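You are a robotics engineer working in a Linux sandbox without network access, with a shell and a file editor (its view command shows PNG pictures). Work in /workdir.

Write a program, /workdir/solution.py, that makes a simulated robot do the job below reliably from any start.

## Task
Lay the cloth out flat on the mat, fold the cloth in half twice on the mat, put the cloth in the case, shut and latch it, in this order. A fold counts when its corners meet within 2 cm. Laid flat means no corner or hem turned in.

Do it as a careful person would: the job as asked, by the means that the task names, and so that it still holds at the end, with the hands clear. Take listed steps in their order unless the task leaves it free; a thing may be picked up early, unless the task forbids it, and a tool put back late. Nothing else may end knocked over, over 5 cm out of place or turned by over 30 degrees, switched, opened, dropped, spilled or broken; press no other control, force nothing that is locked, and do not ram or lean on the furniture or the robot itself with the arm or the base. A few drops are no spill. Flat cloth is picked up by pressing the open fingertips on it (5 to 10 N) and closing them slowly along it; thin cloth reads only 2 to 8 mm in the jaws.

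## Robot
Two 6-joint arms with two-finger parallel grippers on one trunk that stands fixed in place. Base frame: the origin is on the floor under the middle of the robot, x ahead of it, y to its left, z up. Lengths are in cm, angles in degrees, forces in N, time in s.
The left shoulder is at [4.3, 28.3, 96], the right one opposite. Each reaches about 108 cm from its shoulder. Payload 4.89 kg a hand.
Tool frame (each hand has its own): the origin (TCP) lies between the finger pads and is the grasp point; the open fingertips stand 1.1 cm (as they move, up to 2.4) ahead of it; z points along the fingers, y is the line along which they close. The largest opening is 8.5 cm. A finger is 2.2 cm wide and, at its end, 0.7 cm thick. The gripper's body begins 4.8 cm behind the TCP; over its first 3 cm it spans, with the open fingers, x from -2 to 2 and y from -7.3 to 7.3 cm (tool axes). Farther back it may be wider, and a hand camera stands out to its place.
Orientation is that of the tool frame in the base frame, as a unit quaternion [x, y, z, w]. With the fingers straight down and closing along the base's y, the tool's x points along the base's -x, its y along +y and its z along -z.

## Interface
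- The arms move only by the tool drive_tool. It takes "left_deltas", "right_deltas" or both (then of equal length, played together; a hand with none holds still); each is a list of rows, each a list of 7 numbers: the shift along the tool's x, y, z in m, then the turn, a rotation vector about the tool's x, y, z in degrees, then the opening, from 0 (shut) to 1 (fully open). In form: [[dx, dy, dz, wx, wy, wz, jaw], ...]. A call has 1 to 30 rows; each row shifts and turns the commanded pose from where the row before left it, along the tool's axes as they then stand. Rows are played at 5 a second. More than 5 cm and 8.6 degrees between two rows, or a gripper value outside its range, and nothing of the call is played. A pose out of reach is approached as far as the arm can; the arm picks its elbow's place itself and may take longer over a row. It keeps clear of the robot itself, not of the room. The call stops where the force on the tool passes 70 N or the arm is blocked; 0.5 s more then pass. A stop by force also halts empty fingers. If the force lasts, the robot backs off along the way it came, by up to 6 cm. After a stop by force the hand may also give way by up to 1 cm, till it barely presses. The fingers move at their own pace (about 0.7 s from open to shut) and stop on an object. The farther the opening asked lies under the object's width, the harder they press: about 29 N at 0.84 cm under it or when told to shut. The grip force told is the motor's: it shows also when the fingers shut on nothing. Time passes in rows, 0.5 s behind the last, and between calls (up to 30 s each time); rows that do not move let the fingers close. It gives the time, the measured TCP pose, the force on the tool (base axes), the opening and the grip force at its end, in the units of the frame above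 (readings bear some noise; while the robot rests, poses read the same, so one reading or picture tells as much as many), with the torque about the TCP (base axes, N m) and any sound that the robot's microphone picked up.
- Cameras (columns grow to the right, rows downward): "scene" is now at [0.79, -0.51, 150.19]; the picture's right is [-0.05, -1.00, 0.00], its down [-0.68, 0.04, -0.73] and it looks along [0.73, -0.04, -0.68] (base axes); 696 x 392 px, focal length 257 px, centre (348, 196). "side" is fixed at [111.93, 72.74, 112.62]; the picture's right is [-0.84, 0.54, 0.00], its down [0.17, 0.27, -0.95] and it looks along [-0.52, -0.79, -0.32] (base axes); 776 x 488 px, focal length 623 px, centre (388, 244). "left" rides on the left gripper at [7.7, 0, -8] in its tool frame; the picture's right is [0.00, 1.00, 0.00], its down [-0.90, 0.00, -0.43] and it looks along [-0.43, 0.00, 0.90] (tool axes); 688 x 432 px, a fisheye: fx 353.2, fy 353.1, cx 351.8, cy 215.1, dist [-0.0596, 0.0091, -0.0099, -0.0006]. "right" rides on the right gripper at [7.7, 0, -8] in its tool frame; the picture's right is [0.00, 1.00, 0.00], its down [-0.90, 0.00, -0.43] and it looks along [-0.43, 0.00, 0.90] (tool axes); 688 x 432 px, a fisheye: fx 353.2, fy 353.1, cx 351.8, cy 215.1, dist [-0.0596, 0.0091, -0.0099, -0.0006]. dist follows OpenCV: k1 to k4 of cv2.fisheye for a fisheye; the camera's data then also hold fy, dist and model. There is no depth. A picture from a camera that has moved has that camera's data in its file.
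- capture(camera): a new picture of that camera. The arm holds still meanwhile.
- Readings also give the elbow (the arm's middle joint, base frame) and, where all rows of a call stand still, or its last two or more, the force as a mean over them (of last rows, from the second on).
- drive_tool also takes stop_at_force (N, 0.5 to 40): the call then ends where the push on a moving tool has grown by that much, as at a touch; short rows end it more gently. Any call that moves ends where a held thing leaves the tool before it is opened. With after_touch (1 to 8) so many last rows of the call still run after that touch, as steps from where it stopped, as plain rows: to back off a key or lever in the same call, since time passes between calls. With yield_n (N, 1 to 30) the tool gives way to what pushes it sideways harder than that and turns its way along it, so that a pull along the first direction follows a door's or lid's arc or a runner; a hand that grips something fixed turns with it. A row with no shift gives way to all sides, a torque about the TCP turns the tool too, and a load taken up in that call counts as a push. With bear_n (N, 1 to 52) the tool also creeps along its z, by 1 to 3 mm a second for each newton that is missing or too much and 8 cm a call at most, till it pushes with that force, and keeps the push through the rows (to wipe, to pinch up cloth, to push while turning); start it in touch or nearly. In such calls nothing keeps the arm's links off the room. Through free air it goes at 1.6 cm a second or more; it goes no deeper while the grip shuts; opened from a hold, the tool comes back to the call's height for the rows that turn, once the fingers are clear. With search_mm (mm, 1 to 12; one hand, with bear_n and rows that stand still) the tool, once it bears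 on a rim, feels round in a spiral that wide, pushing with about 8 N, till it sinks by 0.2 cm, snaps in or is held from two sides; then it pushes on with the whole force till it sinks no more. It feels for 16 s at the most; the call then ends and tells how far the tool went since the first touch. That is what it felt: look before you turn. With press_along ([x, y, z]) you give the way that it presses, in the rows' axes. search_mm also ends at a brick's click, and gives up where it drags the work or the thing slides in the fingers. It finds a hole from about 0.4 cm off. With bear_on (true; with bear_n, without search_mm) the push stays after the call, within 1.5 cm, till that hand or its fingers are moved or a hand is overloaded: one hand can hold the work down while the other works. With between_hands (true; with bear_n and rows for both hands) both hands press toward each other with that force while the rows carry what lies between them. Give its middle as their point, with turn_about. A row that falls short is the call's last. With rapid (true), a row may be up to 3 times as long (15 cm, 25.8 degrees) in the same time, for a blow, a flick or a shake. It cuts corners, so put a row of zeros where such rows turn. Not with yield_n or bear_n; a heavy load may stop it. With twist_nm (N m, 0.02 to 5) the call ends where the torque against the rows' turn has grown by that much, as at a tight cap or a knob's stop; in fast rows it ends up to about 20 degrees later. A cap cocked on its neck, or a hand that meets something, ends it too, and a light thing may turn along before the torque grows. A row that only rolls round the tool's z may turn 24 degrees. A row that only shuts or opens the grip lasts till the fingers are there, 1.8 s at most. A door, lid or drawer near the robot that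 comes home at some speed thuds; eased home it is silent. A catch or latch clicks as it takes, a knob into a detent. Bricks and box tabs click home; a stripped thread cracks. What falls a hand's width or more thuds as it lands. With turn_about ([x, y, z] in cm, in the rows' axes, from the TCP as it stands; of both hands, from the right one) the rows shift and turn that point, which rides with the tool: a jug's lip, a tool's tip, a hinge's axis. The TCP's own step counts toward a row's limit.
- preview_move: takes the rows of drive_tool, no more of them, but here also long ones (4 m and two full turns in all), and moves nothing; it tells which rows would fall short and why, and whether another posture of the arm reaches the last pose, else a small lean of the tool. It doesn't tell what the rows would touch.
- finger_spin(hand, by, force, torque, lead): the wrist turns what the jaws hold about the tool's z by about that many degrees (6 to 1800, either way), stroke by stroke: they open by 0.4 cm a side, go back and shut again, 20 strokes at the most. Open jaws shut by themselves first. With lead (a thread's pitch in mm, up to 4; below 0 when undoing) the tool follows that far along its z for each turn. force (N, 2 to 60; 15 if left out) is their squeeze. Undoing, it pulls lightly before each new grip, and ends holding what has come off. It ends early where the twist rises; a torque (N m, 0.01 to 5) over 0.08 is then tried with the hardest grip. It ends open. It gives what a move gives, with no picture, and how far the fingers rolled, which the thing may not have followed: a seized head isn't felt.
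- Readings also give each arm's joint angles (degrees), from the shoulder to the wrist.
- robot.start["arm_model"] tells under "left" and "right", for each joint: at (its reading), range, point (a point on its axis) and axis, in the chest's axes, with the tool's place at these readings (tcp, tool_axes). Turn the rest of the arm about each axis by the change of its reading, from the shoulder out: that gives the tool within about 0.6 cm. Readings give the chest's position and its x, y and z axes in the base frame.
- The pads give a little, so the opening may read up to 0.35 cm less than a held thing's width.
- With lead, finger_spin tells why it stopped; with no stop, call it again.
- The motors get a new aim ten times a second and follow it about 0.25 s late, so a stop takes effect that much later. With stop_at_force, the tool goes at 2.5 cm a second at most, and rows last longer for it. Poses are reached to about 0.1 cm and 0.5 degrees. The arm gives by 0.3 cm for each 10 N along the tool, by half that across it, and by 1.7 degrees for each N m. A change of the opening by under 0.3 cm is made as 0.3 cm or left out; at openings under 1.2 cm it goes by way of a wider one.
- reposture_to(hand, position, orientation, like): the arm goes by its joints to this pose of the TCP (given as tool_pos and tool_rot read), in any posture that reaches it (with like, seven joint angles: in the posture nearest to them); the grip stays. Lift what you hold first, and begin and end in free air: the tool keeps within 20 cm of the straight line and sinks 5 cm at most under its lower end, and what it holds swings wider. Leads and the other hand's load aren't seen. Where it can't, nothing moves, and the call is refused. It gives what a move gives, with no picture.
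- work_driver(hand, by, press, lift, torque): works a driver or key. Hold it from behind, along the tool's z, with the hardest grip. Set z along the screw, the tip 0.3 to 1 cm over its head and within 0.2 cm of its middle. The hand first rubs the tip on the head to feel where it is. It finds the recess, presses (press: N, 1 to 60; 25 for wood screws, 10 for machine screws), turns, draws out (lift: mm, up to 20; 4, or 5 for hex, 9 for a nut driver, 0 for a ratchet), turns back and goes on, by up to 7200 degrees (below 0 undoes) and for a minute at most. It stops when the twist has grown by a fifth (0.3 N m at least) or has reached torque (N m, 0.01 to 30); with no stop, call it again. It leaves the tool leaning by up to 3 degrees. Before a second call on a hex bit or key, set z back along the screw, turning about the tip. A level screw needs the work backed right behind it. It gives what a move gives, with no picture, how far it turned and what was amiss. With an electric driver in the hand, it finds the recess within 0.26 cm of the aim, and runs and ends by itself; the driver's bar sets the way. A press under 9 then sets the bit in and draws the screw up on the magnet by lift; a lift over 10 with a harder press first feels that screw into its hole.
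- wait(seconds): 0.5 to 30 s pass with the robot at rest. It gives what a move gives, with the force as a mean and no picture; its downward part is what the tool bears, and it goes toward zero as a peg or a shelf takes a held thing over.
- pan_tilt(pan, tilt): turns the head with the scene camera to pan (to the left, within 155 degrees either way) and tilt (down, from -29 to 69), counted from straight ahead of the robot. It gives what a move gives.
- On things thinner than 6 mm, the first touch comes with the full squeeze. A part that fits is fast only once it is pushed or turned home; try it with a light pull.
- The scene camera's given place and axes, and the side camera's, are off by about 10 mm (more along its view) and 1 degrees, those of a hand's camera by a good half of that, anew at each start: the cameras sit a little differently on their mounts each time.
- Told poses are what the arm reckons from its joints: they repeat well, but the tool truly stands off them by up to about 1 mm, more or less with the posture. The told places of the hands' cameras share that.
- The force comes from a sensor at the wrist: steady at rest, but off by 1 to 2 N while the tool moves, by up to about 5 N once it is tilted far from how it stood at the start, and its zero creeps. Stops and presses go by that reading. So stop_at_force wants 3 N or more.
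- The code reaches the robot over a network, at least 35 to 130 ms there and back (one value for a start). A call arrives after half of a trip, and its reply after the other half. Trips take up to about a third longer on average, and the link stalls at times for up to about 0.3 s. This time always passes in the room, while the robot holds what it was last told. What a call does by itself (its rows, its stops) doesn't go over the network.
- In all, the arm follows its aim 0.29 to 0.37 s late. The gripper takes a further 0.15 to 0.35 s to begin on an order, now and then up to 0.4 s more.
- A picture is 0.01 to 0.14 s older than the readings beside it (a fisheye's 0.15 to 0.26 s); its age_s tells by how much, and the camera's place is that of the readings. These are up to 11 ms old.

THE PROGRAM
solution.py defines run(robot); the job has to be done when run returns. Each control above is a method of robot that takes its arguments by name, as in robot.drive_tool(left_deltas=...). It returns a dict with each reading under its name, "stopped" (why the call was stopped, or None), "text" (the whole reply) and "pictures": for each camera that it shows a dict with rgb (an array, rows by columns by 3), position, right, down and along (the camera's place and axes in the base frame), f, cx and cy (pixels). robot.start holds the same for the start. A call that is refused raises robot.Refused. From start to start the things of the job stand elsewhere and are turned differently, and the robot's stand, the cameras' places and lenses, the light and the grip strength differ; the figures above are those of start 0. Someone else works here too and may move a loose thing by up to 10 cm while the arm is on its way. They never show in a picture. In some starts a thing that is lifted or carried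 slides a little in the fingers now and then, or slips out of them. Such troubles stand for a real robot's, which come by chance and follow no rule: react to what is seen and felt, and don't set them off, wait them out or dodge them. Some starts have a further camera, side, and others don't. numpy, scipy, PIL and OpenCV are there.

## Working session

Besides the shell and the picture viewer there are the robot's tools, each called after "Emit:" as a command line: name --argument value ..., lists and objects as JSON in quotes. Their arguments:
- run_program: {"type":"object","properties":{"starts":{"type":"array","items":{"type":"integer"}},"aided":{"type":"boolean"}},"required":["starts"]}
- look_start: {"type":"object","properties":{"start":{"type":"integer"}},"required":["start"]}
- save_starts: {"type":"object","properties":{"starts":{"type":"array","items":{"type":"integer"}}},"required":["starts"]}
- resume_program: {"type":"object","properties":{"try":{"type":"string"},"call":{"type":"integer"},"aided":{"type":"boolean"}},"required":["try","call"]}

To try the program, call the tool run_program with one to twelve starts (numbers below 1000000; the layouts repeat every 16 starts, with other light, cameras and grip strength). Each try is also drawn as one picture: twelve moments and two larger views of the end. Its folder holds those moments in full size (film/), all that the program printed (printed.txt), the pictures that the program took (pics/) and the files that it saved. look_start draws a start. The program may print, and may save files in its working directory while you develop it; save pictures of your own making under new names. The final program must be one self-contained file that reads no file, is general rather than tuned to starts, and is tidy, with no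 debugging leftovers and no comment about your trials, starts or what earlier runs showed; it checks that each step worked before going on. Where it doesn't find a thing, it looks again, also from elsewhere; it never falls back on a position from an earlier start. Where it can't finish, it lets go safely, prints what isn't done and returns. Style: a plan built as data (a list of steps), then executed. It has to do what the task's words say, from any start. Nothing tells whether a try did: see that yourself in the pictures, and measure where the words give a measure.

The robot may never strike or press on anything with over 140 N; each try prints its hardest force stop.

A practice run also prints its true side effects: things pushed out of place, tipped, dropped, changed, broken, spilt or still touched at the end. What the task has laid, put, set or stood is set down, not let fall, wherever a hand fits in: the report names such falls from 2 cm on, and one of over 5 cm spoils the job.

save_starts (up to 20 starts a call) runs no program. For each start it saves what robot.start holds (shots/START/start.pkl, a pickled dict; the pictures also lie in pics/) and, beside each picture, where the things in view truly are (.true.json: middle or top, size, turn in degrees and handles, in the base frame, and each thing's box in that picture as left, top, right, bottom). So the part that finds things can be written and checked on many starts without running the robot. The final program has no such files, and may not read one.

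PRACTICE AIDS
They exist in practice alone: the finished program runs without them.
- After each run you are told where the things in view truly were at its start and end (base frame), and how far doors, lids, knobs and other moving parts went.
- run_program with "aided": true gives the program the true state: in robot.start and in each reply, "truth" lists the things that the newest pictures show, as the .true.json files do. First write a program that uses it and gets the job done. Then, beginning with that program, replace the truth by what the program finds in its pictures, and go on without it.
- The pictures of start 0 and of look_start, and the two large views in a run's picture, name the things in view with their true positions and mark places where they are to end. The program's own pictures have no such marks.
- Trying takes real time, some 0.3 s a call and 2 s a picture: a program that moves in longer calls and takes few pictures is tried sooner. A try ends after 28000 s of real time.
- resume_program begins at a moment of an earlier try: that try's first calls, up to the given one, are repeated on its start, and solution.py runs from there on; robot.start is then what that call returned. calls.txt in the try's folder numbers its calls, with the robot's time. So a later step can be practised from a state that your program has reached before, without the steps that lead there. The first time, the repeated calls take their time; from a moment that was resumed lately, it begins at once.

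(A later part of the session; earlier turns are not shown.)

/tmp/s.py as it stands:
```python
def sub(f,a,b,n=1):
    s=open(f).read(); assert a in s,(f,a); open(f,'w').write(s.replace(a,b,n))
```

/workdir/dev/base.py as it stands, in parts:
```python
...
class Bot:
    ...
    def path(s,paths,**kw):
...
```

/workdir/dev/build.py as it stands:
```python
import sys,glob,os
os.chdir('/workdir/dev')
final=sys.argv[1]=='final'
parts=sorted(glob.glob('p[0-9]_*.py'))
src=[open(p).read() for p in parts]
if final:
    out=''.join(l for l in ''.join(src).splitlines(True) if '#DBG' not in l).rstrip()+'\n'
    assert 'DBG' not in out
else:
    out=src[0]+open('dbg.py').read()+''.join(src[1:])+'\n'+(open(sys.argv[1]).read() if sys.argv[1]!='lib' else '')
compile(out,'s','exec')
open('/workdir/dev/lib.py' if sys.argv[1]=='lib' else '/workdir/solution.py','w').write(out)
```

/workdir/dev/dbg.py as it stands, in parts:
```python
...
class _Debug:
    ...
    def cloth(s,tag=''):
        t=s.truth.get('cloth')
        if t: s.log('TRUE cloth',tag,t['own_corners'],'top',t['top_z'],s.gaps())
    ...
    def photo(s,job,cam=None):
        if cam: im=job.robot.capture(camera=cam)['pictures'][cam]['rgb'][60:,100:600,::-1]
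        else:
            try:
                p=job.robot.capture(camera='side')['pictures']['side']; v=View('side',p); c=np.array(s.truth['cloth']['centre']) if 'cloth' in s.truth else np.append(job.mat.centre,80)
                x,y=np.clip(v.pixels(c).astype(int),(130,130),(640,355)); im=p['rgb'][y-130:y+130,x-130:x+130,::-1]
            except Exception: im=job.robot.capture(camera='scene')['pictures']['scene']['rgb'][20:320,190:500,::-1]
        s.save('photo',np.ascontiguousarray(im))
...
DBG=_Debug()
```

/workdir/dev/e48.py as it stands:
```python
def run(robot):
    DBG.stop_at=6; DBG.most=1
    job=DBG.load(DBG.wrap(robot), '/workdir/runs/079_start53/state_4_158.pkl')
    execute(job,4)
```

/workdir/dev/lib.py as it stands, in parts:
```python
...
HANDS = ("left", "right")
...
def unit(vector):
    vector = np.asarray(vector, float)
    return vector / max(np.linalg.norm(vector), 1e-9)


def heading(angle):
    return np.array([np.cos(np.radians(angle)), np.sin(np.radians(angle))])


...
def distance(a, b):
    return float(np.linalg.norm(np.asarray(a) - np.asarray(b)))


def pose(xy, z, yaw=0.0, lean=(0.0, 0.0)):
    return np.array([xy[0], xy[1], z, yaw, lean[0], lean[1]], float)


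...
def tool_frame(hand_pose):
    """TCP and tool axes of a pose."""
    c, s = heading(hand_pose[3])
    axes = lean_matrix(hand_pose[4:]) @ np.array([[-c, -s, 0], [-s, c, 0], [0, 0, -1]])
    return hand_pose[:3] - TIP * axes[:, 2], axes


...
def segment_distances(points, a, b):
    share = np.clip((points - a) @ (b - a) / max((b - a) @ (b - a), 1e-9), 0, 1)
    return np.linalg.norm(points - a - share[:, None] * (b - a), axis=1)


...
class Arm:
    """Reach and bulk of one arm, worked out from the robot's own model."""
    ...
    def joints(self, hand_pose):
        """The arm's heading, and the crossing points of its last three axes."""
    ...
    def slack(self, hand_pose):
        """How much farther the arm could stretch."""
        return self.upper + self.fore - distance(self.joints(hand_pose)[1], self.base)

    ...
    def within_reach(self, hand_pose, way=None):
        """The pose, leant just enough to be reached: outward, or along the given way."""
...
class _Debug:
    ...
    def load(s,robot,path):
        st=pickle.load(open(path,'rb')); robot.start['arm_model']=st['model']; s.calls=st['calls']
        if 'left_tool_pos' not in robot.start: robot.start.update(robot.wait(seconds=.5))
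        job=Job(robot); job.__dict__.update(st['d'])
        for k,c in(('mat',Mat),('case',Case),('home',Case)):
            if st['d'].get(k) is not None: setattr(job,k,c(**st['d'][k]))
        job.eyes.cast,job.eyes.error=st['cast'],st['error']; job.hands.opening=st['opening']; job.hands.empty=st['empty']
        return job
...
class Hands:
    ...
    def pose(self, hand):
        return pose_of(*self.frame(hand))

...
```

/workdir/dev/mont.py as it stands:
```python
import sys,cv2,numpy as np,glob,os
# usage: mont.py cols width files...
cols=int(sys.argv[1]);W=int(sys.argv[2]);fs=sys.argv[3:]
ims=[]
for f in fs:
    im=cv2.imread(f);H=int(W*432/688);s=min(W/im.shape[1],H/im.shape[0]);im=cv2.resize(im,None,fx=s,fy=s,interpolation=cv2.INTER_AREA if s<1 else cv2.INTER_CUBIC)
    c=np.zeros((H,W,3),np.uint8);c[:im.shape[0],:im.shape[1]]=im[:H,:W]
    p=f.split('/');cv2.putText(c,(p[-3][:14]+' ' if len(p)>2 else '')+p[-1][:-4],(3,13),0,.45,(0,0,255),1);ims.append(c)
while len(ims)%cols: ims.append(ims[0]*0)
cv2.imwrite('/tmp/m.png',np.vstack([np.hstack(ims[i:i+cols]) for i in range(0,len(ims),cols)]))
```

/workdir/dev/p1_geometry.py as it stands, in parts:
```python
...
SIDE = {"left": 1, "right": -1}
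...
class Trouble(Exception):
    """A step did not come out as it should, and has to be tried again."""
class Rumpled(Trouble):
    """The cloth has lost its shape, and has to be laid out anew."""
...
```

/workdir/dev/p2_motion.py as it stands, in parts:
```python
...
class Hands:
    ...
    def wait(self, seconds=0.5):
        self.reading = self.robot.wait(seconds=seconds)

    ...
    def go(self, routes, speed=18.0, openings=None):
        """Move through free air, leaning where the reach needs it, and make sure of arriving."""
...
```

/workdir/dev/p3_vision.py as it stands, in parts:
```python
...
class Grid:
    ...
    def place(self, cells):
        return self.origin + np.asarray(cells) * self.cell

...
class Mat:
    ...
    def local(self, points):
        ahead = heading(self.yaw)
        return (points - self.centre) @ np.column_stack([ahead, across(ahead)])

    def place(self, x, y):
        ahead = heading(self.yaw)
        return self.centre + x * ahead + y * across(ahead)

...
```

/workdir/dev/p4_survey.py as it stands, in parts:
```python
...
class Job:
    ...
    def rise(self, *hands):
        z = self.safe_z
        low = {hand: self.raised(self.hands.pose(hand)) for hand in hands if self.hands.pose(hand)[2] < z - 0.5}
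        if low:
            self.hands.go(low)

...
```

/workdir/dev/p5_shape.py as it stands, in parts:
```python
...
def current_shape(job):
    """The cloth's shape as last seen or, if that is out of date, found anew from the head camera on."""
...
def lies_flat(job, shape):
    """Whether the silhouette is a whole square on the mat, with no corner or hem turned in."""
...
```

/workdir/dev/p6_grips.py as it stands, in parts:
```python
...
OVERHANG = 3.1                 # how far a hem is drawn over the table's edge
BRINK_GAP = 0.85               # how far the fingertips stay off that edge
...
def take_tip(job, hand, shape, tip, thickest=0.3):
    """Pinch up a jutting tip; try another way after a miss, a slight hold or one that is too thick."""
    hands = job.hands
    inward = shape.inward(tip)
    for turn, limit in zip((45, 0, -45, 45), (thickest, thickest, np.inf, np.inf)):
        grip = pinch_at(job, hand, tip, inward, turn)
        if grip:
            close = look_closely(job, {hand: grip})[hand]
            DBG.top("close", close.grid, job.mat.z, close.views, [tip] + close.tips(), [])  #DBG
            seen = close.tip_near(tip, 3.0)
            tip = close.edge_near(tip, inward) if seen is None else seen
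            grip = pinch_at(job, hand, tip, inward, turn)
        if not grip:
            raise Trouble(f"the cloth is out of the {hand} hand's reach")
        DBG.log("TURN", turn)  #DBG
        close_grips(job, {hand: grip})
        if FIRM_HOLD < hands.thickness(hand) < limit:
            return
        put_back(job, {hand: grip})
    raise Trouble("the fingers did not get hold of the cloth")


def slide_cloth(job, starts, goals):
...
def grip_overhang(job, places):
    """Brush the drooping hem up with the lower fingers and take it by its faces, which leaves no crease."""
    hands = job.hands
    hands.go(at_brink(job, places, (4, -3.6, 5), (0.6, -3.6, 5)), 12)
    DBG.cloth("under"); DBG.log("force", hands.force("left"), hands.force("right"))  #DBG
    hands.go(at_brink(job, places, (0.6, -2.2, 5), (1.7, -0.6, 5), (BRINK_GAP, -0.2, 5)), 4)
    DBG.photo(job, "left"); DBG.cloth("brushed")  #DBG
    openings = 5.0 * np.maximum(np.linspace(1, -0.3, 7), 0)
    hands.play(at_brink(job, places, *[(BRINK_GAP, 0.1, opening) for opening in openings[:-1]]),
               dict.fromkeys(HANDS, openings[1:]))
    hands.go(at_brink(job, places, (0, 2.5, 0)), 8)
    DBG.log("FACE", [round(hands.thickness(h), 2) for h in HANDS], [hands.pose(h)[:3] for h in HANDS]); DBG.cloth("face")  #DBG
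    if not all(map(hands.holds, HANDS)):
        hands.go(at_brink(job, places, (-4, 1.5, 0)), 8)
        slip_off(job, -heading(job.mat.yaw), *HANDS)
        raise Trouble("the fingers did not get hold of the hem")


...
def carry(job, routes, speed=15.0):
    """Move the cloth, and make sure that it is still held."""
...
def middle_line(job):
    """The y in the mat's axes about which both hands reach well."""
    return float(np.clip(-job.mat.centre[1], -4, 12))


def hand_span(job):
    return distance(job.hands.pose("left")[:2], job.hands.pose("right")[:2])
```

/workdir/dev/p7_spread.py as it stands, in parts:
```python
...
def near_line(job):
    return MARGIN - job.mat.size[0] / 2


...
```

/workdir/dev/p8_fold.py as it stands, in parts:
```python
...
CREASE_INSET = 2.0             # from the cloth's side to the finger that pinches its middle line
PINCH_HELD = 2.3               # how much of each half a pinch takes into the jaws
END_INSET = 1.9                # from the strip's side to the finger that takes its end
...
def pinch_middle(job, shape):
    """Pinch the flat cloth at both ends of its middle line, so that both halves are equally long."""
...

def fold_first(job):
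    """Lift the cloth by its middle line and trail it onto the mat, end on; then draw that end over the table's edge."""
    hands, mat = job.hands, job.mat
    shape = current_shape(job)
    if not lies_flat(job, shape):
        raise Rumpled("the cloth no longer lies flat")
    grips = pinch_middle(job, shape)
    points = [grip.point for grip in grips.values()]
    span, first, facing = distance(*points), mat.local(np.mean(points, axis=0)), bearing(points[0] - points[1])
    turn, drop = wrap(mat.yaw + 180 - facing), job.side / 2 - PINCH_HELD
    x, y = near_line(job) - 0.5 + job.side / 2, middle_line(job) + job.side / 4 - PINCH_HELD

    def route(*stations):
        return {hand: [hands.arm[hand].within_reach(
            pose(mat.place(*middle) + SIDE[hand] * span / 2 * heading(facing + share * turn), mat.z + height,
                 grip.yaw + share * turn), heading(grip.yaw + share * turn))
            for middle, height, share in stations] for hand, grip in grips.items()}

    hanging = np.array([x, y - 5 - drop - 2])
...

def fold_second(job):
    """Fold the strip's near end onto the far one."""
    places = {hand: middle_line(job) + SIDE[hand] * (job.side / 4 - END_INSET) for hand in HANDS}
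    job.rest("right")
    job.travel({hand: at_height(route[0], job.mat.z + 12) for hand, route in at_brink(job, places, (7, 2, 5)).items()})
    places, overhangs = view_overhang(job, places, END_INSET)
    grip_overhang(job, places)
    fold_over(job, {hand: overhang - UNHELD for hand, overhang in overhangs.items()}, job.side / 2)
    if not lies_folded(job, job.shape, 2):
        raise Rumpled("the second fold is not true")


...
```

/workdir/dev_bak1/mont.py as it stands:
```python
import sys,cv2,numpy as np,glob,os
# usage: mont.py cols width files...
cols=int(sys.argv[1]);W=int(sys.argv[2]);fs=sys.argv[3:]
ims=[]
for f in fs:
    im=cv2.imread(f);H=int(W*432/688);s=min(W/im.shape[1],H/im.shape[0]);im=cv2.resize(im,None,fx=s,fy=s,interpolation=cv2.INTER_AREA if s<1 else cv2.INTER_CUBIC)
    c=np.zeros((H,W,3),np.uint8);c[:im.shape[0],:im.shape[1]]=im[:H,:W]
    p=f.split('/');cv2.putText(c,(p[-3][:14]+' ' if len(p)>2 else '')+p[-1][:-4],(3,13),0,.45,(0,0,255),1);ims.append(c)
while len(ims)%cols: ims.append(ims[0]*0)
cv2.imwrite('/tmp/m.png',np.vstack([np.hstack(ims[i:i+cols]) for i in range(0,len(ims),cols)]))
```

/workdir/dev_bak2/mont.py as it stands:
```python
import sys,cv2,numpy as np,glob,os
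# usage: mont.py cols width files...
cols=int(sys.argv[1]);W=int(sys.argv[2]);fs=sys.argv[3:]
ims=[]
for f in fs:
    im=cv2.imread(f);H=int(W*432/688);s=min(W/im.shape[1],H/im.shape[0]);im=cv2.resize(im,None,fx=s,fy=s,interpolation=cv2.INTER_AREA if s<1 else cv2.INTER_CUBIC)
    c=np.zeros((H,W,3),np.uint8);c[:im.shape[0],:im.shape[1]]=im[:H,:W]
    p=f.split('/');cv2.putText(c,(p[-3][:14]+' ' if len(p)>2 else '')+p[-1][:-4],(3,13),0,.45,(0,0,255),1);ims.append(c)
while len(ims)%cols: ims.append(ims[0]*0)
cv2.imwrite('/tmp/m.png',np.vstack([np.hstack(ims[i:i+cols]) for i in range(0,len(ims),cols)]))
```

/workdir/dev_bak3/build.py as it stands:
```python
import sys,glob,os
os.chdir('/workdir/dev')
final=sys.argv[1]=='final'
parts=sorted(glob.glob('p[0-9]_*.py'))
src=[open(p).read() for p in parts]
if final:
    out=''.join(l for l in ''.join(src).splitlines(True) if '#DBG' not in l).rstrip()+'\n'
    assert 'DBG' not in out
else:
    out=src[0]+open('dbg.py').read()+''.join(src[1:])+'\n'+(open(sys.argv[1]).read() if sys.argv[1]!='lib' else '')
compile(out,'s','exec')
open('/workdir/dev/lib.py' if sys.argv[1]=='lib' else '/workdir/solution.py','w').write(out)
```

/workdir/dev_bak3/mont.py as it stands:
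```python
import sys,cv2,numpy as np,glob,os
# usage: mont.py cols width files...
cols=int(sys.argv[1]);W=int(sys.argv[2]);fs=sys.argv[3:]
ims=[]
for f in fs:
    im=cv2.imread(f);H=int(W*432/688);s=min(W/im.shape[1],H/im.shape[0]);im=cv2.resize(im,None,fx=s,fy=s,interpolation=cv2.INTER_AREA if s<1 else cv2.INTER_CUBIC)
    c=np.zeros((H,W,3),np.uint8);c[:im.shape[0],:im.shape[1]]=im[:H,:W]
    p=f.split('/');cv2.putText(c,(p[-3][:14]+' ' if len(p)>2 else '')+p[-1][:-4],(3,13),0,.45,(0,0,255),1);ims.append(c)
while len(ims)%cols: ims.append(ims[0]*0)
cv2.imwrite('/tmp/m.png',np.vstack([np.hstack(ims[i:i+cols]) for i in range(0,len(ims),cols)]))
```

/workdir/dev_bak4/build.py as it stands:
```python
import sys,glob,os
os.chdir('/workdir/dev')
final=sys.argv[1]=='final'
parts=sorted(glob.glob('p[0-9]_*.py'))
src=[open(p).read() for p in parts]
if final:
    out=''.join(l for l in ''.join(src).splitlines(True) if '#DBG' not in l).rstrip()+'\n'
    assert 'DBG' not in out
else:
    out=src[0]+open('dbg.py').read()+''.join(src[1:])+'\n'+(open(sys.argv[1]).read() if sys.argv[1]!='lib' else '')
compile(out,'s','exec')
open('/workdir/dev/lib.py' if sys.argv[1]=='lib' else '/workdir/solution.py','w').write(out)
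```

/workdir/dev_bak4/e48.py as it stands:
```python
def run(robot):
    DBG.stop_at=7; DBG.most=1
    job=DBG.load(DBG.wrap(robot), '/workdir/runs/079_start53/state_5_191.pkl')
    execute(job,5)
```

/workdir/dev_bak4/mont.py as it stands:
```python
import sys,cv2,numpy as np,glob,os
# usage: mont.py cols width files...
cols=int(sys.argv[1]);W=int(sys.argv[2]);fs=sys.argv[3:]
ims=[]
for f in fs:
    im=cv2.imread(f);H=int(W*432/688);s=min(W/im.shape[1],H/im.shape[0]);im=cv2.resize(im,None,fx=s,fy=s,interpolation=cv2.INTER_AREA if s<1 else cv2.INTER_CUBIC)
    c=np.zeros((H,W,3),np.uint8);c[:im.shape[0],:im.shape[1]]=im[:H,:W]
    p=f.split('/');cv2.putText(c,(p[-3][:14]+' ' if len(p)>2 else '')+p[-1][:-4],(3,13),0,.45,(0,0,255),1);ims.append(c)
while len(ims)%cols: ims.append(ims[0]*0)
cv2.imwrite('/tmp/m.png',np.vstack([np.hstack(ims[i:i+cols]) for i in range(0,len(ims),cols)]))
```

View /tmp/m.png

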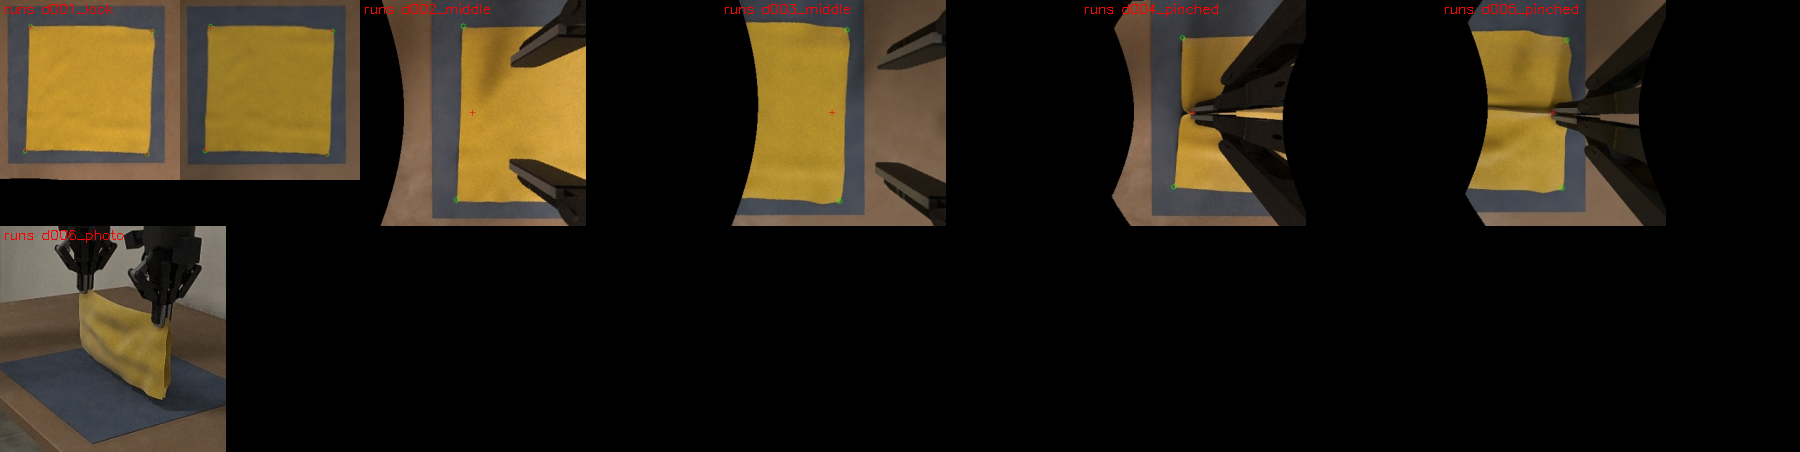

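```bash
cd /workdir; grep "drive" runs/081_start53/log.txt | tail -9 | cut -c1-420; tail -12 runs/081_start53/calls.txt | cut -c1-300; ls runs/081_start53 runs/081_start53/film
```

```text
[173 336s]   drive {'bear_n': 10, 'bear_on': True} l [ 85.   10.9  74.3 -91.8   0.5  -0. ] w0.56 F[ 0.  -1.2 10.1] | r [ 84.5 -12.1  74.3 -91.3   0.7   0.8] w0.48 F[2.8 1.6 9.3]  
[174 338s]   drive  l [ 84.9  11.   75.2 -91.6   0.3  -0. ] w0.20 F[ 0.2  0.4 -0.3] | r [ 84.3 -12.2  75.2 -91.3  -0.2   0.1] w0.20 F[ 0.3  0.8 -0.6]  
[178 342s]   drive  l [ 85.   11.   88.1 -91.8  -0.2   0. ] w0.20 F[ 0.4  0.3 -0.7] | r [ 84.3 -12.2  88.1 -91.3  -0.1   0.2] w0.20 F[ 0.7  0.4 -0.8]  
[180 346s]   drive  l [ 73.   -8.8  88.2 -14.5  -0.1  -0.1] w0.20 F[0.1 0.9 0. ] | r [ 95.4 -14.5  88.1 -11.   12.1  -2.2] w0.20 F[-0.1 -0.3  0.6]  ['left hand out of reach, approached as far as the arm can: row 15 (row 15: the arm would meet the other arm; short by 1.2 cm and 4.0 degrees)']
[181 347s]   drive  l [ 73.   -8.9  95.3 -14.5  -0.   -0.1] w0.20 F[ 0.6  0.  -0.7] | r [ 95.3 -14.5  92.2 -10.9   8.7  -1.6] w0.20 F[0.3 0.2 0.6]  ['right hand out of reach, approached as far as the arm can: row 3 (row 3: joint 3 at its end (1 is at the shoulder); short by 3.2 cm and 3.0 degrees)']
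[182 354s]   drive {'stop_at_force': 6.0} l [ 72.9  -8.8  81.2 -14.5  -0.   -0.1] w0.20 F[ 0.4 -0.3  0.1] | r [ 95.4 -14.6  80.3 -10.9   8.7  -1.6] w0.20 F[-0.7  0.3  0.4]  
[183 357s]   drive {'stop_at_force': 6.0} l [ 73.   -8.9  76.2 -14.5  -0.   -0.1] w0.20 F[-0.3 -0.2  0.5] | r [ 95.5 -14.6  76.1 -10.9   8.7  -1.6] w0.20 F[0.1 0.2 0.9]  
[184 358s]   drive  l [ 73.   -8.9  76.2 -14.5  -0.   -0.1] w3.00 F[-0.2 -0.1  0.4] | r [ 95.5 -14.6  76.1 -10.9   8.7  -1.6] w3.00 F[-0.1 -0.   0.9]  
[185 361s]   drive  l [ 72.9  -8.9 103.2 -14.5   1.6  -0.9] w3.00 F[-0.5 -0.2 -0.2] | r [ 95.4 -14.6 103.1 -11.   19.    5.9] w3.00 F[-0.6  0.1  0.3]  
174 338.1 s drive_tool
175 339.2 s wait
176 339.2 s capture
177 339.3 s capture
178 342.3 s drive_tool
179 342.4 s capture
180 346.1 s drive_tool
181 347.4 s drive_tool
182 354.2 s drive_tool
183 357.1 s drive_tool
184 358.4 s drive_tool
185 361.1 s drive_tool
runs/081_start53:
calls.txt
d001_look.jpg
d002_middle.jpg
d003_middle.jpg
d004_pinched.jpg
d005_pinched.jpg
d006_photo.jpg
film
film.png
log.txt
pics
printed.txt
solution.py
state_4_158.pkl

runs/081_start53/film:
00_0s.png
01_16s.png
02_46s.png
03_66s.png
04_87s.png
05_116s.png
06_139s.png
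07_180s.png
08_214s.png
09_261s.png
10_314s.png
11_361s.png
```

View /workdir/runs/081_start53/film.png

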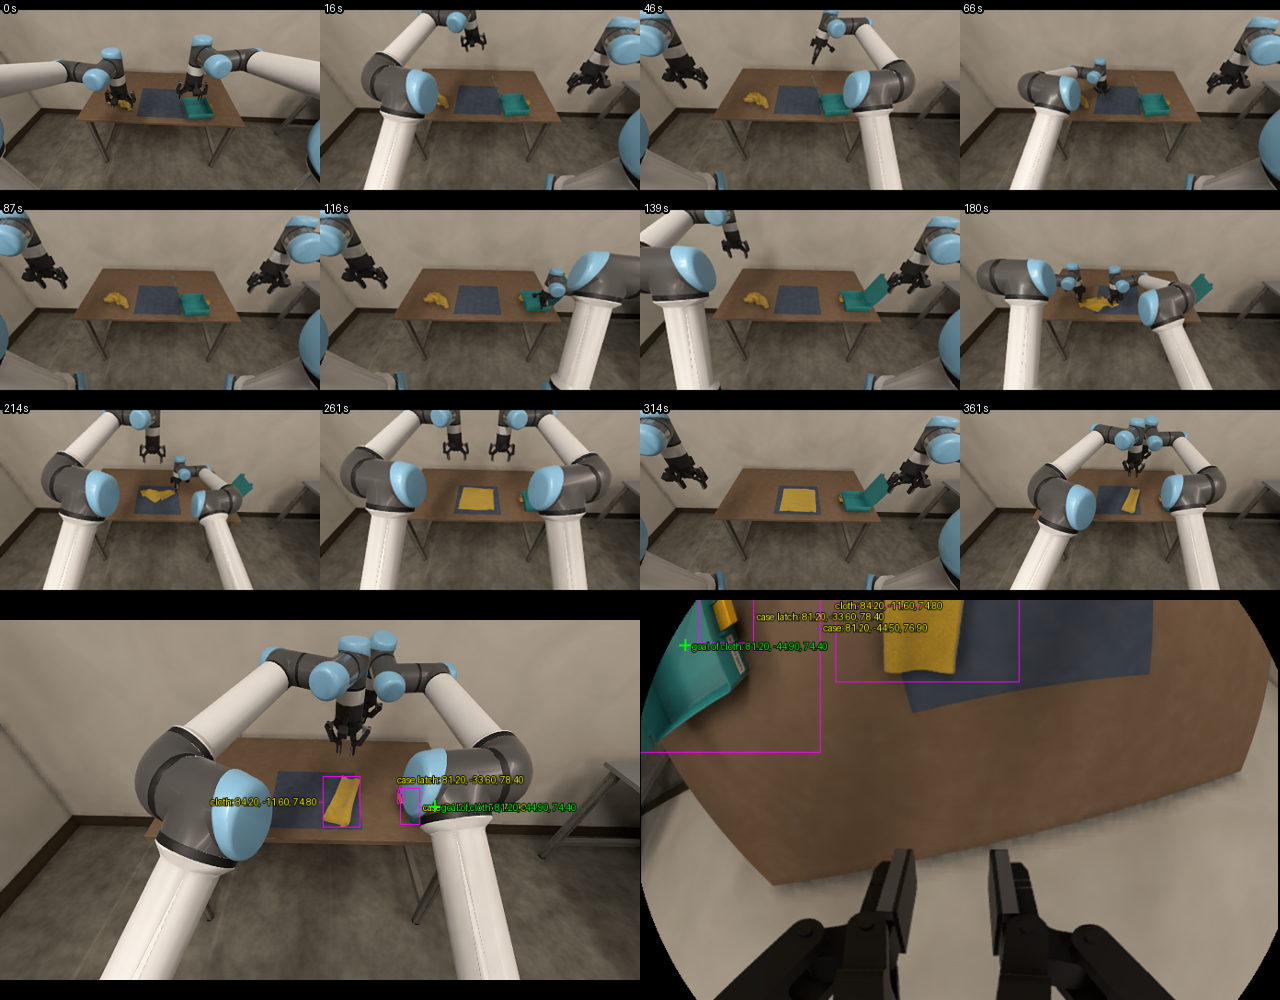

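```bash
cd /workdir/dev; python3 build.py lib; cat > /tmp/cl.py <<'E'
import sys,pickle; sys.path.insert(0,'/workdir/dev')
from lib import *
st=pickle.load(open('/workdir/shots/0/start.pkl','rb'))
A={h:Arm(h,st) for h in HANDS}
def caps(self,hp):
    _, first, middle, last = self.joints(hp)
    tcp, axes = tool_frame(hp)
    span = min(distance(first, self.base), self.upper + self.fore - 0.01)
    line = unit(first - self.base)
    part = (span ** 2 + self.upper ** 2 - self.fore ** 2) / (2 * span)
    upward = unit(np.array([0, 0, 1]) - line[2] * line)
    elbow = self.base + part * line + np.sqrt(self.upper ** 2 - part ** 2) * upward
    return [(elbow, first, 4.5),(first + 2.5 * unit(first - middle), middle, 4.3),(middle + 2.5 * unit(middle - last), last, 4.3),(last - 2.5 * axes[:, 2], tcp - 12 * axes[:, 2], 4.3),(tcp + axes @ (0, -4, -7.5), tcp + axes @ (0, 4, -7.5), 2.8),(tcp + axes @ (4, 0, -12), tcp + axes @ (8.5, 0, -9.5), 2.8)]
def gap(l,r):
    best=(99,)
    for i,(a,b,ra) in enumerate(caps(A['left'],l)):
        for j,(c,d,rc) in enumerate(caps(A['right'],r)):
            g=segment_distances(np.linspace(a,b,30),c,d).min()-ra-rc
            best=min(best,(round(g,1),i,j))
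    return best
if __name__=='__main__':
    print('fail',gap(np.array([73,-8.8,88.2,-14.5,0,0.]),np.array([95.4,-14.5,88.1,-11,12.1,-2.2])))
    print('080',gap(np.array([63.5,-10,87.2,0,0,0.]),np.array([83.9,-10,87.2,0,0,0.])))
    for mx in (81,86):
      for y in (-25,-20,-14,-8,0,6,12):
        x=mx-15.5-.5+13.5
        r=A['right'].within_reach(pose((x+11.6,y),88,0),heading(0)); 
        out=[]
        for extra in (0,5,10):
            l=pose((x-11.6,y),88,0,r[4:]+(extra,0)); out.append(gap(l,r))
        print(mx,y,r[4:],out, round(A['left'].slack(l),1))
E
python3 /tmp/cl.py
```

```text
fail (np.float64(-0.3), 3, 2)
080 (np.float64(0.1), 2, 2)
81 -25 [0. 0.] [(np.float64(2.1), 2, 2), (np.float64(4.4), 3, 2), (np.float64(5.8), 3, 0)] 3.3
81 -20 [0. 0.] [(np.float64(2.2), 2, 2), (np.float64(4.5), 3, 2), (np.float64(6.7), 3, 2)] 7.0
81 -14 [1. 0.] [(np.float64(2.5), 2, 2), (np.float64(4.7), 3, 2), (np.float64(6.8), 3, 2)] 11.6
81 -8 [5. 0.] [(np.float64(2.8), 3, 2), (np.float64(4.8), 3, 2), (np.float64(6.8), 3, 2)] 17.2
81 0 [13.  0.] [(np.float64(2.9), 3, 2), (np.float64(4.7), 3, 2), (np.float64(6.3), 3, 2)] 25.2
81 6 [21.  0.] [(np.float64(2.6), 3, 2), (np.float64(4.0), 3, 2), (np.float64(5.4), 3, 2)] 31.7
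81 12 [31.  0.] [(np.float64(1.5), 3, 2), (np.float64(2.6), 3, 2), (np.float64(3.7), 3, 2)] 38.0
86 -25 [5. 0.] [(np.float64(2.0), 3, 2), (np.float64(4.1), 3, 2), (np.float64(5.8), 2, 0)] 1.7
86 -20 [7. 0.] [(np.float64(2.1), 3, 2), (np.float64(4.1), 3, 2), (np.float64(6.0), 3, 2)] 6.0
86 -14 [11.  0.] [(np.float64(2.1), 3, 2), (np.float64(3.9), 3, 2), (np.float64(5.7), 3, 2)] 11.5
86 -8 [16.  0.] [(np.float64(1.9), 3, 2), (np.float64(3.6), 3, 2), (np.float64(5.2), 3, 2)] 17.3
86 0 [24.  0.] [(np.float64(1.5), 3, 2), (np.float64(2.8), 3, 2), (np.float64(4.2), 3, 2)] 24.9
86 6 [33.  0.] [(np.float64(0.3), 3, 2), (np.float64(1.4), 3, 2), (np.float64(2.6), 3, 2)] 30.8
86 12 [48.  0.] [(np.float64(-3.2), 4, 2), (np.float64(-2.4), 4, 2), (np.float64(-1.5), 4, 2)] 36.3
```

```bash
cd /workdir/dev; cat > /tmp/ed4.py <<'E'
exec(open('/tmp/s.py').read())
s=open('p8_fold.py').read()
a=s.index('    x, y = near_line(job) - 0.5'); b=s.index('def fold_second')
new='''    on_mat = np.array([near_line(job) - 0.5 + job.side / 2, max(middle_line(job) - 6, -4.5)])
    at_edge = np.array([job.brink - OVERHANG + job.side / 2, middle_line(job) + job.side / 4 - PINCH_HELD])

    def route(*stations):
        routes = {hand: [] for hand in HANDS}
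        for middle, height, share in stations:
            line = heading(facing + share * turn)
            steps = {hand: pose(mat.place(*middle) + SIDE[hand] * span / 2 * line, mat.z + height, grip.yaw + share * turn)
                     for hand, grip in grips.items()}
            lean = hands.arm["right"].within_reach(steps["right"], line) - steps["right"]
            for hand in HANDS:
                routes[hand].append(steps[hand] + lean)    # leaning alike keeps the wrists apart
        return routes

    hanging = on_mat - (0, drop + 2)
    carry(job, route((first, drop + 2.5, 0)), 8)
    DBG.cloth("lifted"); DBG.photo(job)  #DBG
    carry(job, route(*[(first + share * (hanging - first), drop + 2.5, share) for share in np.linspace(0, 1, 7)[1:]]), 10)
    DBG.cloth("turned"); DBG.photo(job)  #DBG
    carry(job, route((hanging + (0, 4), drop - 1.5, 1), (on_mat - (0, 3), 3, 1), (on_mat, 0.8, 1)), 7)
    hands.wait(1.5)
    DBG.cloth("down"); DBG.photo(job)  #DBG
    carry(job, route(((on_mat + at_edge) / 2, 0.8, 1), (at_edge, 0.8, 1)), 6)
    DBG.cloth("drawn"); DBG.photo(job)  #DBG
    hands.go(route((at_edge + (0, 1.2), 1.0, 1)), 3, dict.fromkeys(HANDS, 3.0))
    hands.go(route((at_edge + (0, 4), 1.6, 1), (at_edge + (0, 4.5), 8, 1)), 6)
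    DBG.cloth("released"); DBG.photo(job)  #DBG
    job.rise(*HANDS)


'''
s=s[:a]+new+s[b:]
open('p8_fold.py','w').write(s)
E
python3 /tmp/ed4.py; python3 build.py e48.py
```

```text
(no output)
```

Emit:
resume_program --try "079_start53" --call 158 --aided true

```text
start 53: the program ran to its end; ended at 426 s after 61 calls; force stops 0; side effects: none; picture: runs/082_start53/film.png
truly, at the start (base frame, cm): cloth middle [83.2, 34.0, 75.6], its own corners [[90.8, 39.0, 74.1], [88.7, 31.2, 74.1], [74.1, 25.0, 74.1], [86.0, 38.8, 79.0]], 30% lying open; mat top [86.0, 0.0, 74.2], turned -90.0 degrees; case top [76.9, -27.3, 74.5], turned 7.0 degrees; case lid middle [75.2, -14.4, 88.9], turned to 112.0 degrees (shut 0.0, open 112.0); case middle [77.0, -27.8, 77.0], turned 7.0 degrees; case latch middle [78.4, -38.6, 78.4], turned to 75.0 degrees (shut 0.0, open 75.0)
truly, at the end (base frame, cm): cloth middle [78.1, 3.3, 74.9], its own corners [[69.4, 0.4, 74.3], [73.8, -6.0, 74.5], [71.3, -4.4, 74.3], [80.1, 6.9, 75.4]], 31% lying open; mat top [86.0, 0.0, 74.2], turned -90.0 degrees; case top [81.2, -44.9, 74.4], turned -180.0 degrees; case lid middle [81.2, -58.1, 88.7], turned to 112.0 degrees (shut 0.0, open 112.0)
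truly, parts that move: case lid turns from 0 (shut) to 112 (open) degrees: 112 at the start, 112 to 112 on the way, 112 at the end; case latch turns from 0 (shut) to 75 (open) degrees: 75 at the start, 75 to 75 on the way, 75 at the end
Setback in 'fold the cloth again': the second fold is not true.
```

```bash
cd /workdir; grep -v "  view\|saved\|drive" runs/082_start53/log.txt | cut -c1-230; python3 dev/mont.py 5 360 $(ls runs/082_start53/d0*.jpg | tail -n +6)
```

```text
[158 0s] STEP fold the cloth once
[166 317s] TRUE cloth look [[98.0, -14.7, 74.3], [70.7, -13.5, 74.3], [71.4, 13.6, 74.3], [99.1, 12.5, 74.3]] top 74.9 d01,12,23,30,02,13=[27.3 27.1 27.7 27.2 38.8 38.5] open 1.00
[166 317s] area 763
[166 317s] flat? [27.45 27.4  27.69 27.5 ] [39.1  38.71] gaps [0.06 0.41 0.81 0.44] hem 0.63 over -2.1
[170 324s]   halves left 14.01 13.43 [-0.   -0.07]
[170 324s]   halves right 14.43 13.51 [0.   0.08]
[172 329s]   landed [(np.float64(0.19), [-0.04, 0.13, 0.01]), (np.float64(0.21), [-0.19, 0.11, 0.02])]
[174 343s] GRIP [('left', 0, 4.3, array([85., 11.]), 0.2, True), ('right', 0, 4.3, array([ 84.3, -12.3]), 0.2, True)]
[174 343s] TRUE cloth pinched [[95.9, -14.7, 74.3], [72.3, -13.8, 74.3], [73.0, 13.8, 74.3], [97.0, 12.5, 74.3]] top 76.9 d01,12,23,30,02,13=[23.6 27.6 24.  27.2 36.6 36.1] open 0.91
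[177 343s]   halves after left [84.98 11.  ] [array([12.11, 11.63]), array([12.04, 11.58])]
[177 343s]   halves after right [ 84.26 -12.29] [array([12.53, 11.99]), array([12.54, 12.14])]
[178 348s] TRUE cloth lifted [[84.2, -14.3, 76.4], [84.0, -14.2, 76.2], [85.5, 13.3, 76.0], [86.6, 12.6, 76.1]] top 89.8 d01,12,23,30,02,13=[ 0.3 27.5  1.3 27.  27.6 26.9] open 0.09
[180 352s] TRUE cloth turned [[97.8, -17.6, 76.9], [97.8, -17.8, 76.6], [70.7, -18.4, 76.0], [71.6, -15.8, 76.4]] top 90.1 d01,12,23,30,02,13=[ 0.4 27.1  2.8 26.3 27.1 26.3] open 0.12
[183 356s] TRUE cloth down [[97.8, -15.0, 74.3], [97.8, -16.2, 74.3], [70.4, -15.8, 74.3], [71.7, -12.0, 74.3]] top 77.2 d01,12,23,30,02,13=[ 1.2 27.4  4.  26.3 27.4 26.4] open 0.47
[185 362s] TRUE cloth drawn [[88.2, -6.3, 74.3], [87.6, -7.4, 74.3], [60.7, -7.4, 72.1], [63.4, -5.5, 72.6]] top 76.5 d01,12,23,30,02,13=[ 1.3 27.   3.3 24.9 27.6 24.3] open 0.48
[188 366s] TRUE cloth released [[88.2, -6.3, 74.3], [87.6, -7.3, 74.3], [60.9, -7.5, 72.0], [63.4, -5.6, 72.6]] top 75.5 d01,12,23,30,02,13=[ 1.2 26.8  3.2 24.9 27.4 24.3] open 0.51
[190 369s] STEP fold the cloth again
[196 381s] TRUE cloth at brink [[88.2, -6.3, 74.3], [87.6, -7.3, 74.3], [60.9, -7.5, 72.0], [63.4, -5.6, 72.6]] top 75.5 d01,12,23,30,02,13=[ 1.2 26.8  3.2 24.9 27.4 24.3] open 0.51
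[196 381s] places [ 5.03 -4.92] [ 4.74 -6.11] [3.11 3.11] brink [63.13 -0.17]
[197 384s] TRUE cloth under [[88.2, -6.3, 74.3], [87.6, -7.3, 74.3], [60.9, -7.5, 72.0], [63.4, -5.6, 72.6]] top 75.5 d01,12,23,30,02,13=[ 1.2 26.8  3.2 24.9 27.4 24.3] open 0.51
[197 384s] force [-0.4  0.3  0.2] [-4.1 -1.6  3.2]
[199 387s] TRUE cloth brushed [[88.2, -6.3, 74.3], [87.6, -7.3, 74.3], [60.4, -7.4, 74.9], [63.1, -5.5, 72.6]] top 75.6 d01,12,23,30,02,13=[ 1.2 27.2  4.  25.2 27.8 24.6] open 0.53
[201 390s] FACE [0.24, 0.16] [array([63.08,  4.55, 76.56]), array([63.21, -6.23, 76.59])]
[201 390s] TRUE cloth face [[88.0, -6.3, 74.3], [86.5, -7.9, 74.3], [61.1, -7.3, 77.5], [62.2, -4.7, 72.5]] top 77.5 d01,12,23,30,02,13=[ 2.2 25.6  5.7 25.9 27.1 24.6] open 0.49
[204 396s] TRUE cloth hanging [[67.7, -0.6, 74.6], [65.9, -5.7, 76.8], [67.2, -6.5, 104.4], [65.5, 5.8, 95.5]] top 104.4 d01,12,23,30,02,13=[ 5.8 27.6 15.3 22.  30.4 22. ] open 0.08
[204 396s] hand z 102.20342340165023
[209 404s] TRUE cloth half laid [[71.2, 0.9, 74.3], [73.6, -5.8, 74.5], [83.3, -6.5, 85.8], [84.9, 6.4, 76.7]] top 85.8 d01,12,23,30,02,13=[ 7.1 14.9 15.9 15.  18.3 16.8] open 0.34
[209 404s] ends [72.93  9.87 73.53 -5.63] [array([83.57,  5.34, 83.57]), array([83.62, -5.42, 83.64])]
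[210 408s] TRUE cloth over [[70.9, 0.8, 74.3], [73.6, -5.8, 74.5], [73.7, -4.3, 77.0], [81.7, 6.3, 75.6]] top 77.8 d01,12,23,30,02,13=[ 7.1  2.9 13.4 12.2  6.4 14.6] open 0.27
[210 408s] hands [array([75.01,  7.57, 75.67]), array([75.41, -3.27, 75.6 ])]
[213 412s] TRUE cloth laid [[69.4, 0.4, 74.3], [73.8, -6.0, 74.5], [71.3, -4.4, 74.3], [80.1, 6.9, 75.4]] top 77.1 d01,12,23,30,02,13=[ 7.8  3.  14.4 12.6  5.2 14.4] open 0.31
[213 412s] held [2.11 2.11] [2.65 3.17]
[217 417s] TRUE cloth look [[69.4, 0.4, 74.3], [73.8, -6.0, 74.5], [71.3, -4.4, 74.3], [80.1, 6.9, 75.4]] top 77.1 d01,12,23,30,02,13=[ 7.8  3.  14.4 12.6  5.2 14.4] open 0.31
[217 417s] area 230
[217 417s] folded? 2 [1.7  2.37 0.11 1.49] gaps [1.71 0.16 0.63 0.86] out 1.19
[217 417s] TROUBLE the second fold is not true
```

View /tmp/m.png

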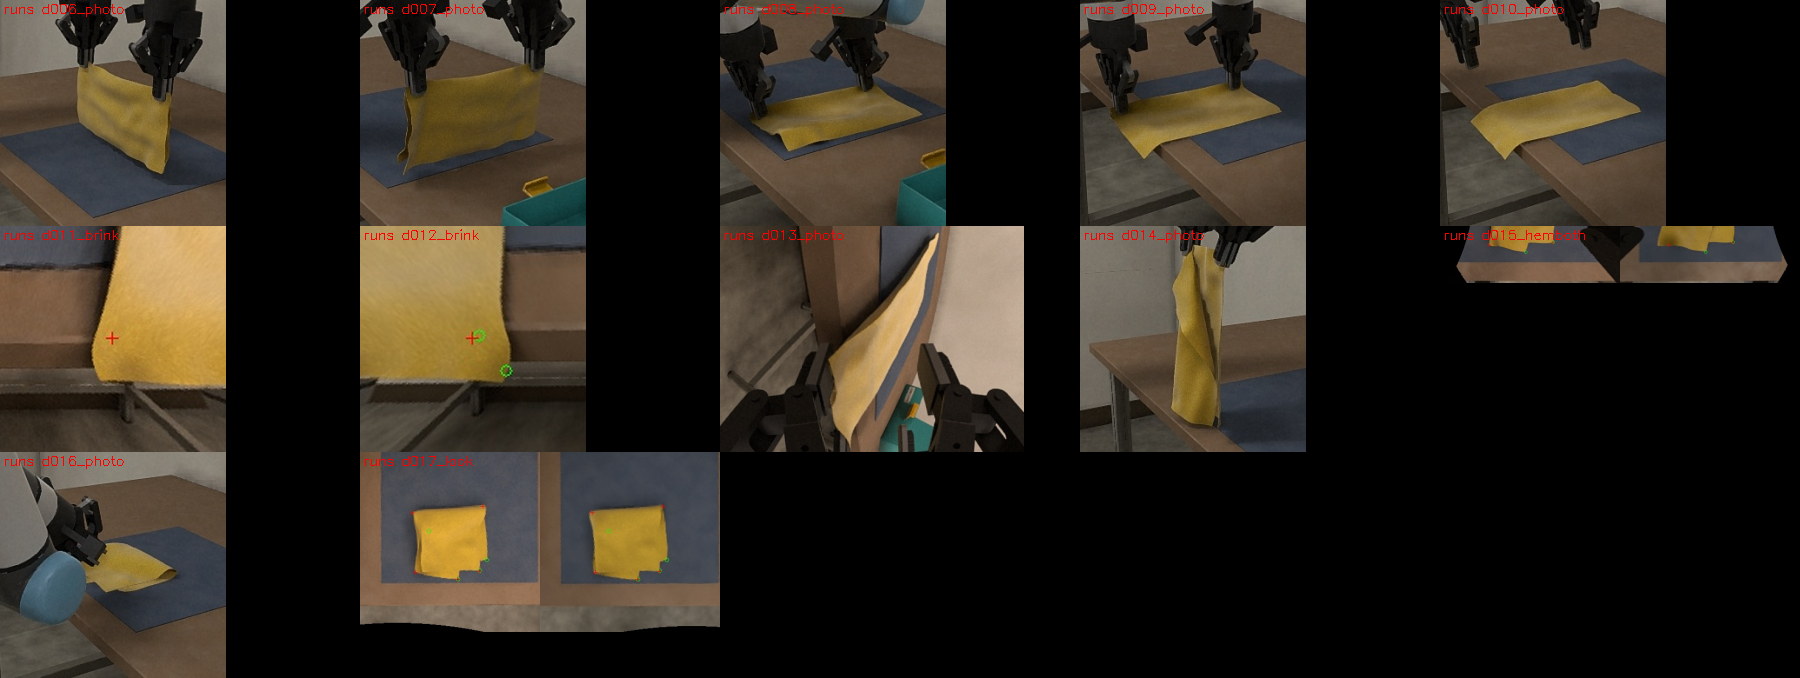

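```bash
cd /workdir/dev; cat > /tmp/ed4.py <<'E'
exec(open('/tmp/s.py').read())
s=open('p8_fold.py').read()
a=s.index('def fold_first'); b=s.index('def fold_second')
new='''def by_crease(job, *stations):
    """Routes for both hands on the crease, through stations (x, y, height, turn) over the mat."""
    span = hand_span(job)
    routes = {hand: [] for hand in HANDS}
    for x, y, height, turn in stations:
        line = heading(job.mat.yaw + 90 + turn)
        steps = {hand: pose(job.mat.place(x, y) + SIDE[hand] * span / 2 * line, job.mat.z + height, job.mat.yaw - 90 + turn)
                 for hand in HANDS}
        leans = [job.hands.arm[hand].within_reach(step, line) - step for hand, step in steps.items()]
        for hand in HANDS:
            routes[hand].append(steps[hand] + sum(leans))    # leaning alike keeps the wrists apart
    return routes


def fold_first(job):
    """Lift the cloth by its middle line, so that it hangs in half, and trail it onto the mat."""
    shape = current_shape(job)
    if not lies_flat(job, shape):
        raise Rumpled("the cloth no longer lies flat")
    pinch_middle(job, shape)
    (x, y), hem, drop = job.mat.local(shape.middle), near_line(job), job.side / 2 - PINCH_HELD
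    line = middle_line(job) / 3
    carry(job, by_crease(job, (x, y, drop + 2, 0)), 8)
    DBG.cloth("lifted"); DBG.photo(job)  #DBG
    carry(job, by_crease(job, (hem - 5, line, drop + 1.5, 0)), 10)
    DBG.cloth("before comb"); DBG.photo(job)  #DBG
    carry(job, by_crease(job, (hem - 4.5, line, drop - 0.1, 0), (hem + 2, line, drop - 1.3, 0), (hem + 8, line, drop - 5, 0),
                         (hem + 13, line, 3, 0), (hem + 16, line, 0.8, 0)), 7)
    job.hands.wait(1.5)
    DBG.cloth("fold 1"); DBG.photo(job)  #DBG


def turn_strip(job):
    """Lift the strip by its crease, turn it end on, and draw that end over the table's edge."""
    hands, drop = job.hands, job.side / 2 - PINCH_HELD
    x, y = job.mat.local((hands.pose("left") + hands.pose("right"))[:2] / 2)
    inner, outer = job.brink + 0.7 + job.side / 2, job.brink - OVERHANG + job.side / 2
    line = middle_line(job) + job.side / 4 - PINCH_HELD
    lifted, hanging = np.array([x - 2, y, drop + 2, 0]), np.array([inner, line - drop - 8, drop + 1.5, 90])
    carry(job, by_crease(job, (x, y, 5, 0), lifted), 8)
    DBG.cloth("lifted"); DBG.photo(job)  #DBG
    carry(job, by_crease(job, *np.linspace(lifted, hanging, 7)[1:]), 10)
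    DBG.cloth("turned"); DBG.photo(job)  #DBG
    carry(job, by_crease(job, (inner, line - drop - 3, drop - 1.3, 90), (inner, line - 7, 3, 90), (inner, line - 4, 0.8, 90)), 7)
    DBG.cloth("down"); DBG.photo(job)  #DBG
    carry(job, by_crease(job, (outer, line, 0.8, 90)), 5)
    DBG.cloth("drawn")  #DBG
    hands.go(by_crease(job, (outer, line + 1.2, 1.0, 90)), 3, dict.fromkeys(HANDS, 3.0))
    hands.go(by_crease(job, (outer, line + 4, 1.6, 90), (outer, line + 4.5, 8, 90)), 6)
    DBG.cloth("released"); DBG.photo(job)  #DBG
    job.rise(*HANDS)


'''
s=s[:a]+new+s[b:]
s=s.replace("PINCH_HELD = 2.3 ","PINCH_HELD = 1.85")
s=s.replace('''    """Fold the strip's near end onto the far one."""
''','''    """Fold the strip's near end onto the far one."""
    turn_strip(job)
''')
s=s.replace("""        raise Trouble("the fingers did not get hold of the cloth")
    return grips
""","""        raise Trouble("the fingers did not get hold of the cloth")
""")
open('p8_fold.py','w').write(s)
sub('p6_grips.py','(4, -3.6, 5), (0.6, -3.6, 5)','(4, -3.6, 5), (BRINK_GAP, -3.6, 5)')
sub('p6_grips.py','(0.6, -2.2, 5), (1.7','(BRINK_GAP, -2.2, 5), (1.7')
E
python3 /tmp/ed4.py; python3 build.py e48.py
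```

```text
(no output)
```

Emit:
resume_program --try "079_start53" --call 158 --aided true

```text
start 53: the program ran to its end; ended at 423 s after 64 calls; force stops 0; side effects: none; picture: runs/083_start53/film.png
truly, at the start (base frame, cm): cloth middle [83.2, 34.0, 75.6], its own corners [[90.8, 39.0, 74.1], [88.7, 31.2, 74.1], [74.1, 25.0, 74.1], [86.0, 38.8, 79.0]], 30% lying open; mat top [86.0, 0.0, 74.2], turned -90.0 degrees; case top [76.9, -27.3, 74.5], turned 7.0 degrees; case lid middle [75.2, -14.4, 88.9], turned to 112.0 degrees (shut 0.0, open 112.0); case middle [77.0, -27.8, 77.0], turned 7.0 degrees; case latch middle [78.4, -38.6, 78.4], turned to 75.0 degrees (shut 0.0, open 75.0)
truly, at the end (base frame, cm): cloth middle [80.0, -1.2, 74.6], its own corners [[73.0, -7.2, 74.3], [74.6, -8.0, 74.3], [73.3, -7.5, 74.5], [73.7, -7.1, 74.4]], 26% lying open; mat top [86.0, 0.0, 74.2], turned -90.0 degrees; case top [81.2, -44.9, 74.4], turned -180.0 degrees; case latch middle [81.2, -33.6, 78.4], turned to 75.0 degrees (shut 0.0, open 75.0)
truly, parts that move: case lid turns from 0 (shut) to 112 (open) degrees: 112 at the start, 112 to 112 on the way, 112 at the end; case latch turns from 0 (shut) to 75 (open) degrees: 75 at the start, 75 to 75 on the way, 75 at the end
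```

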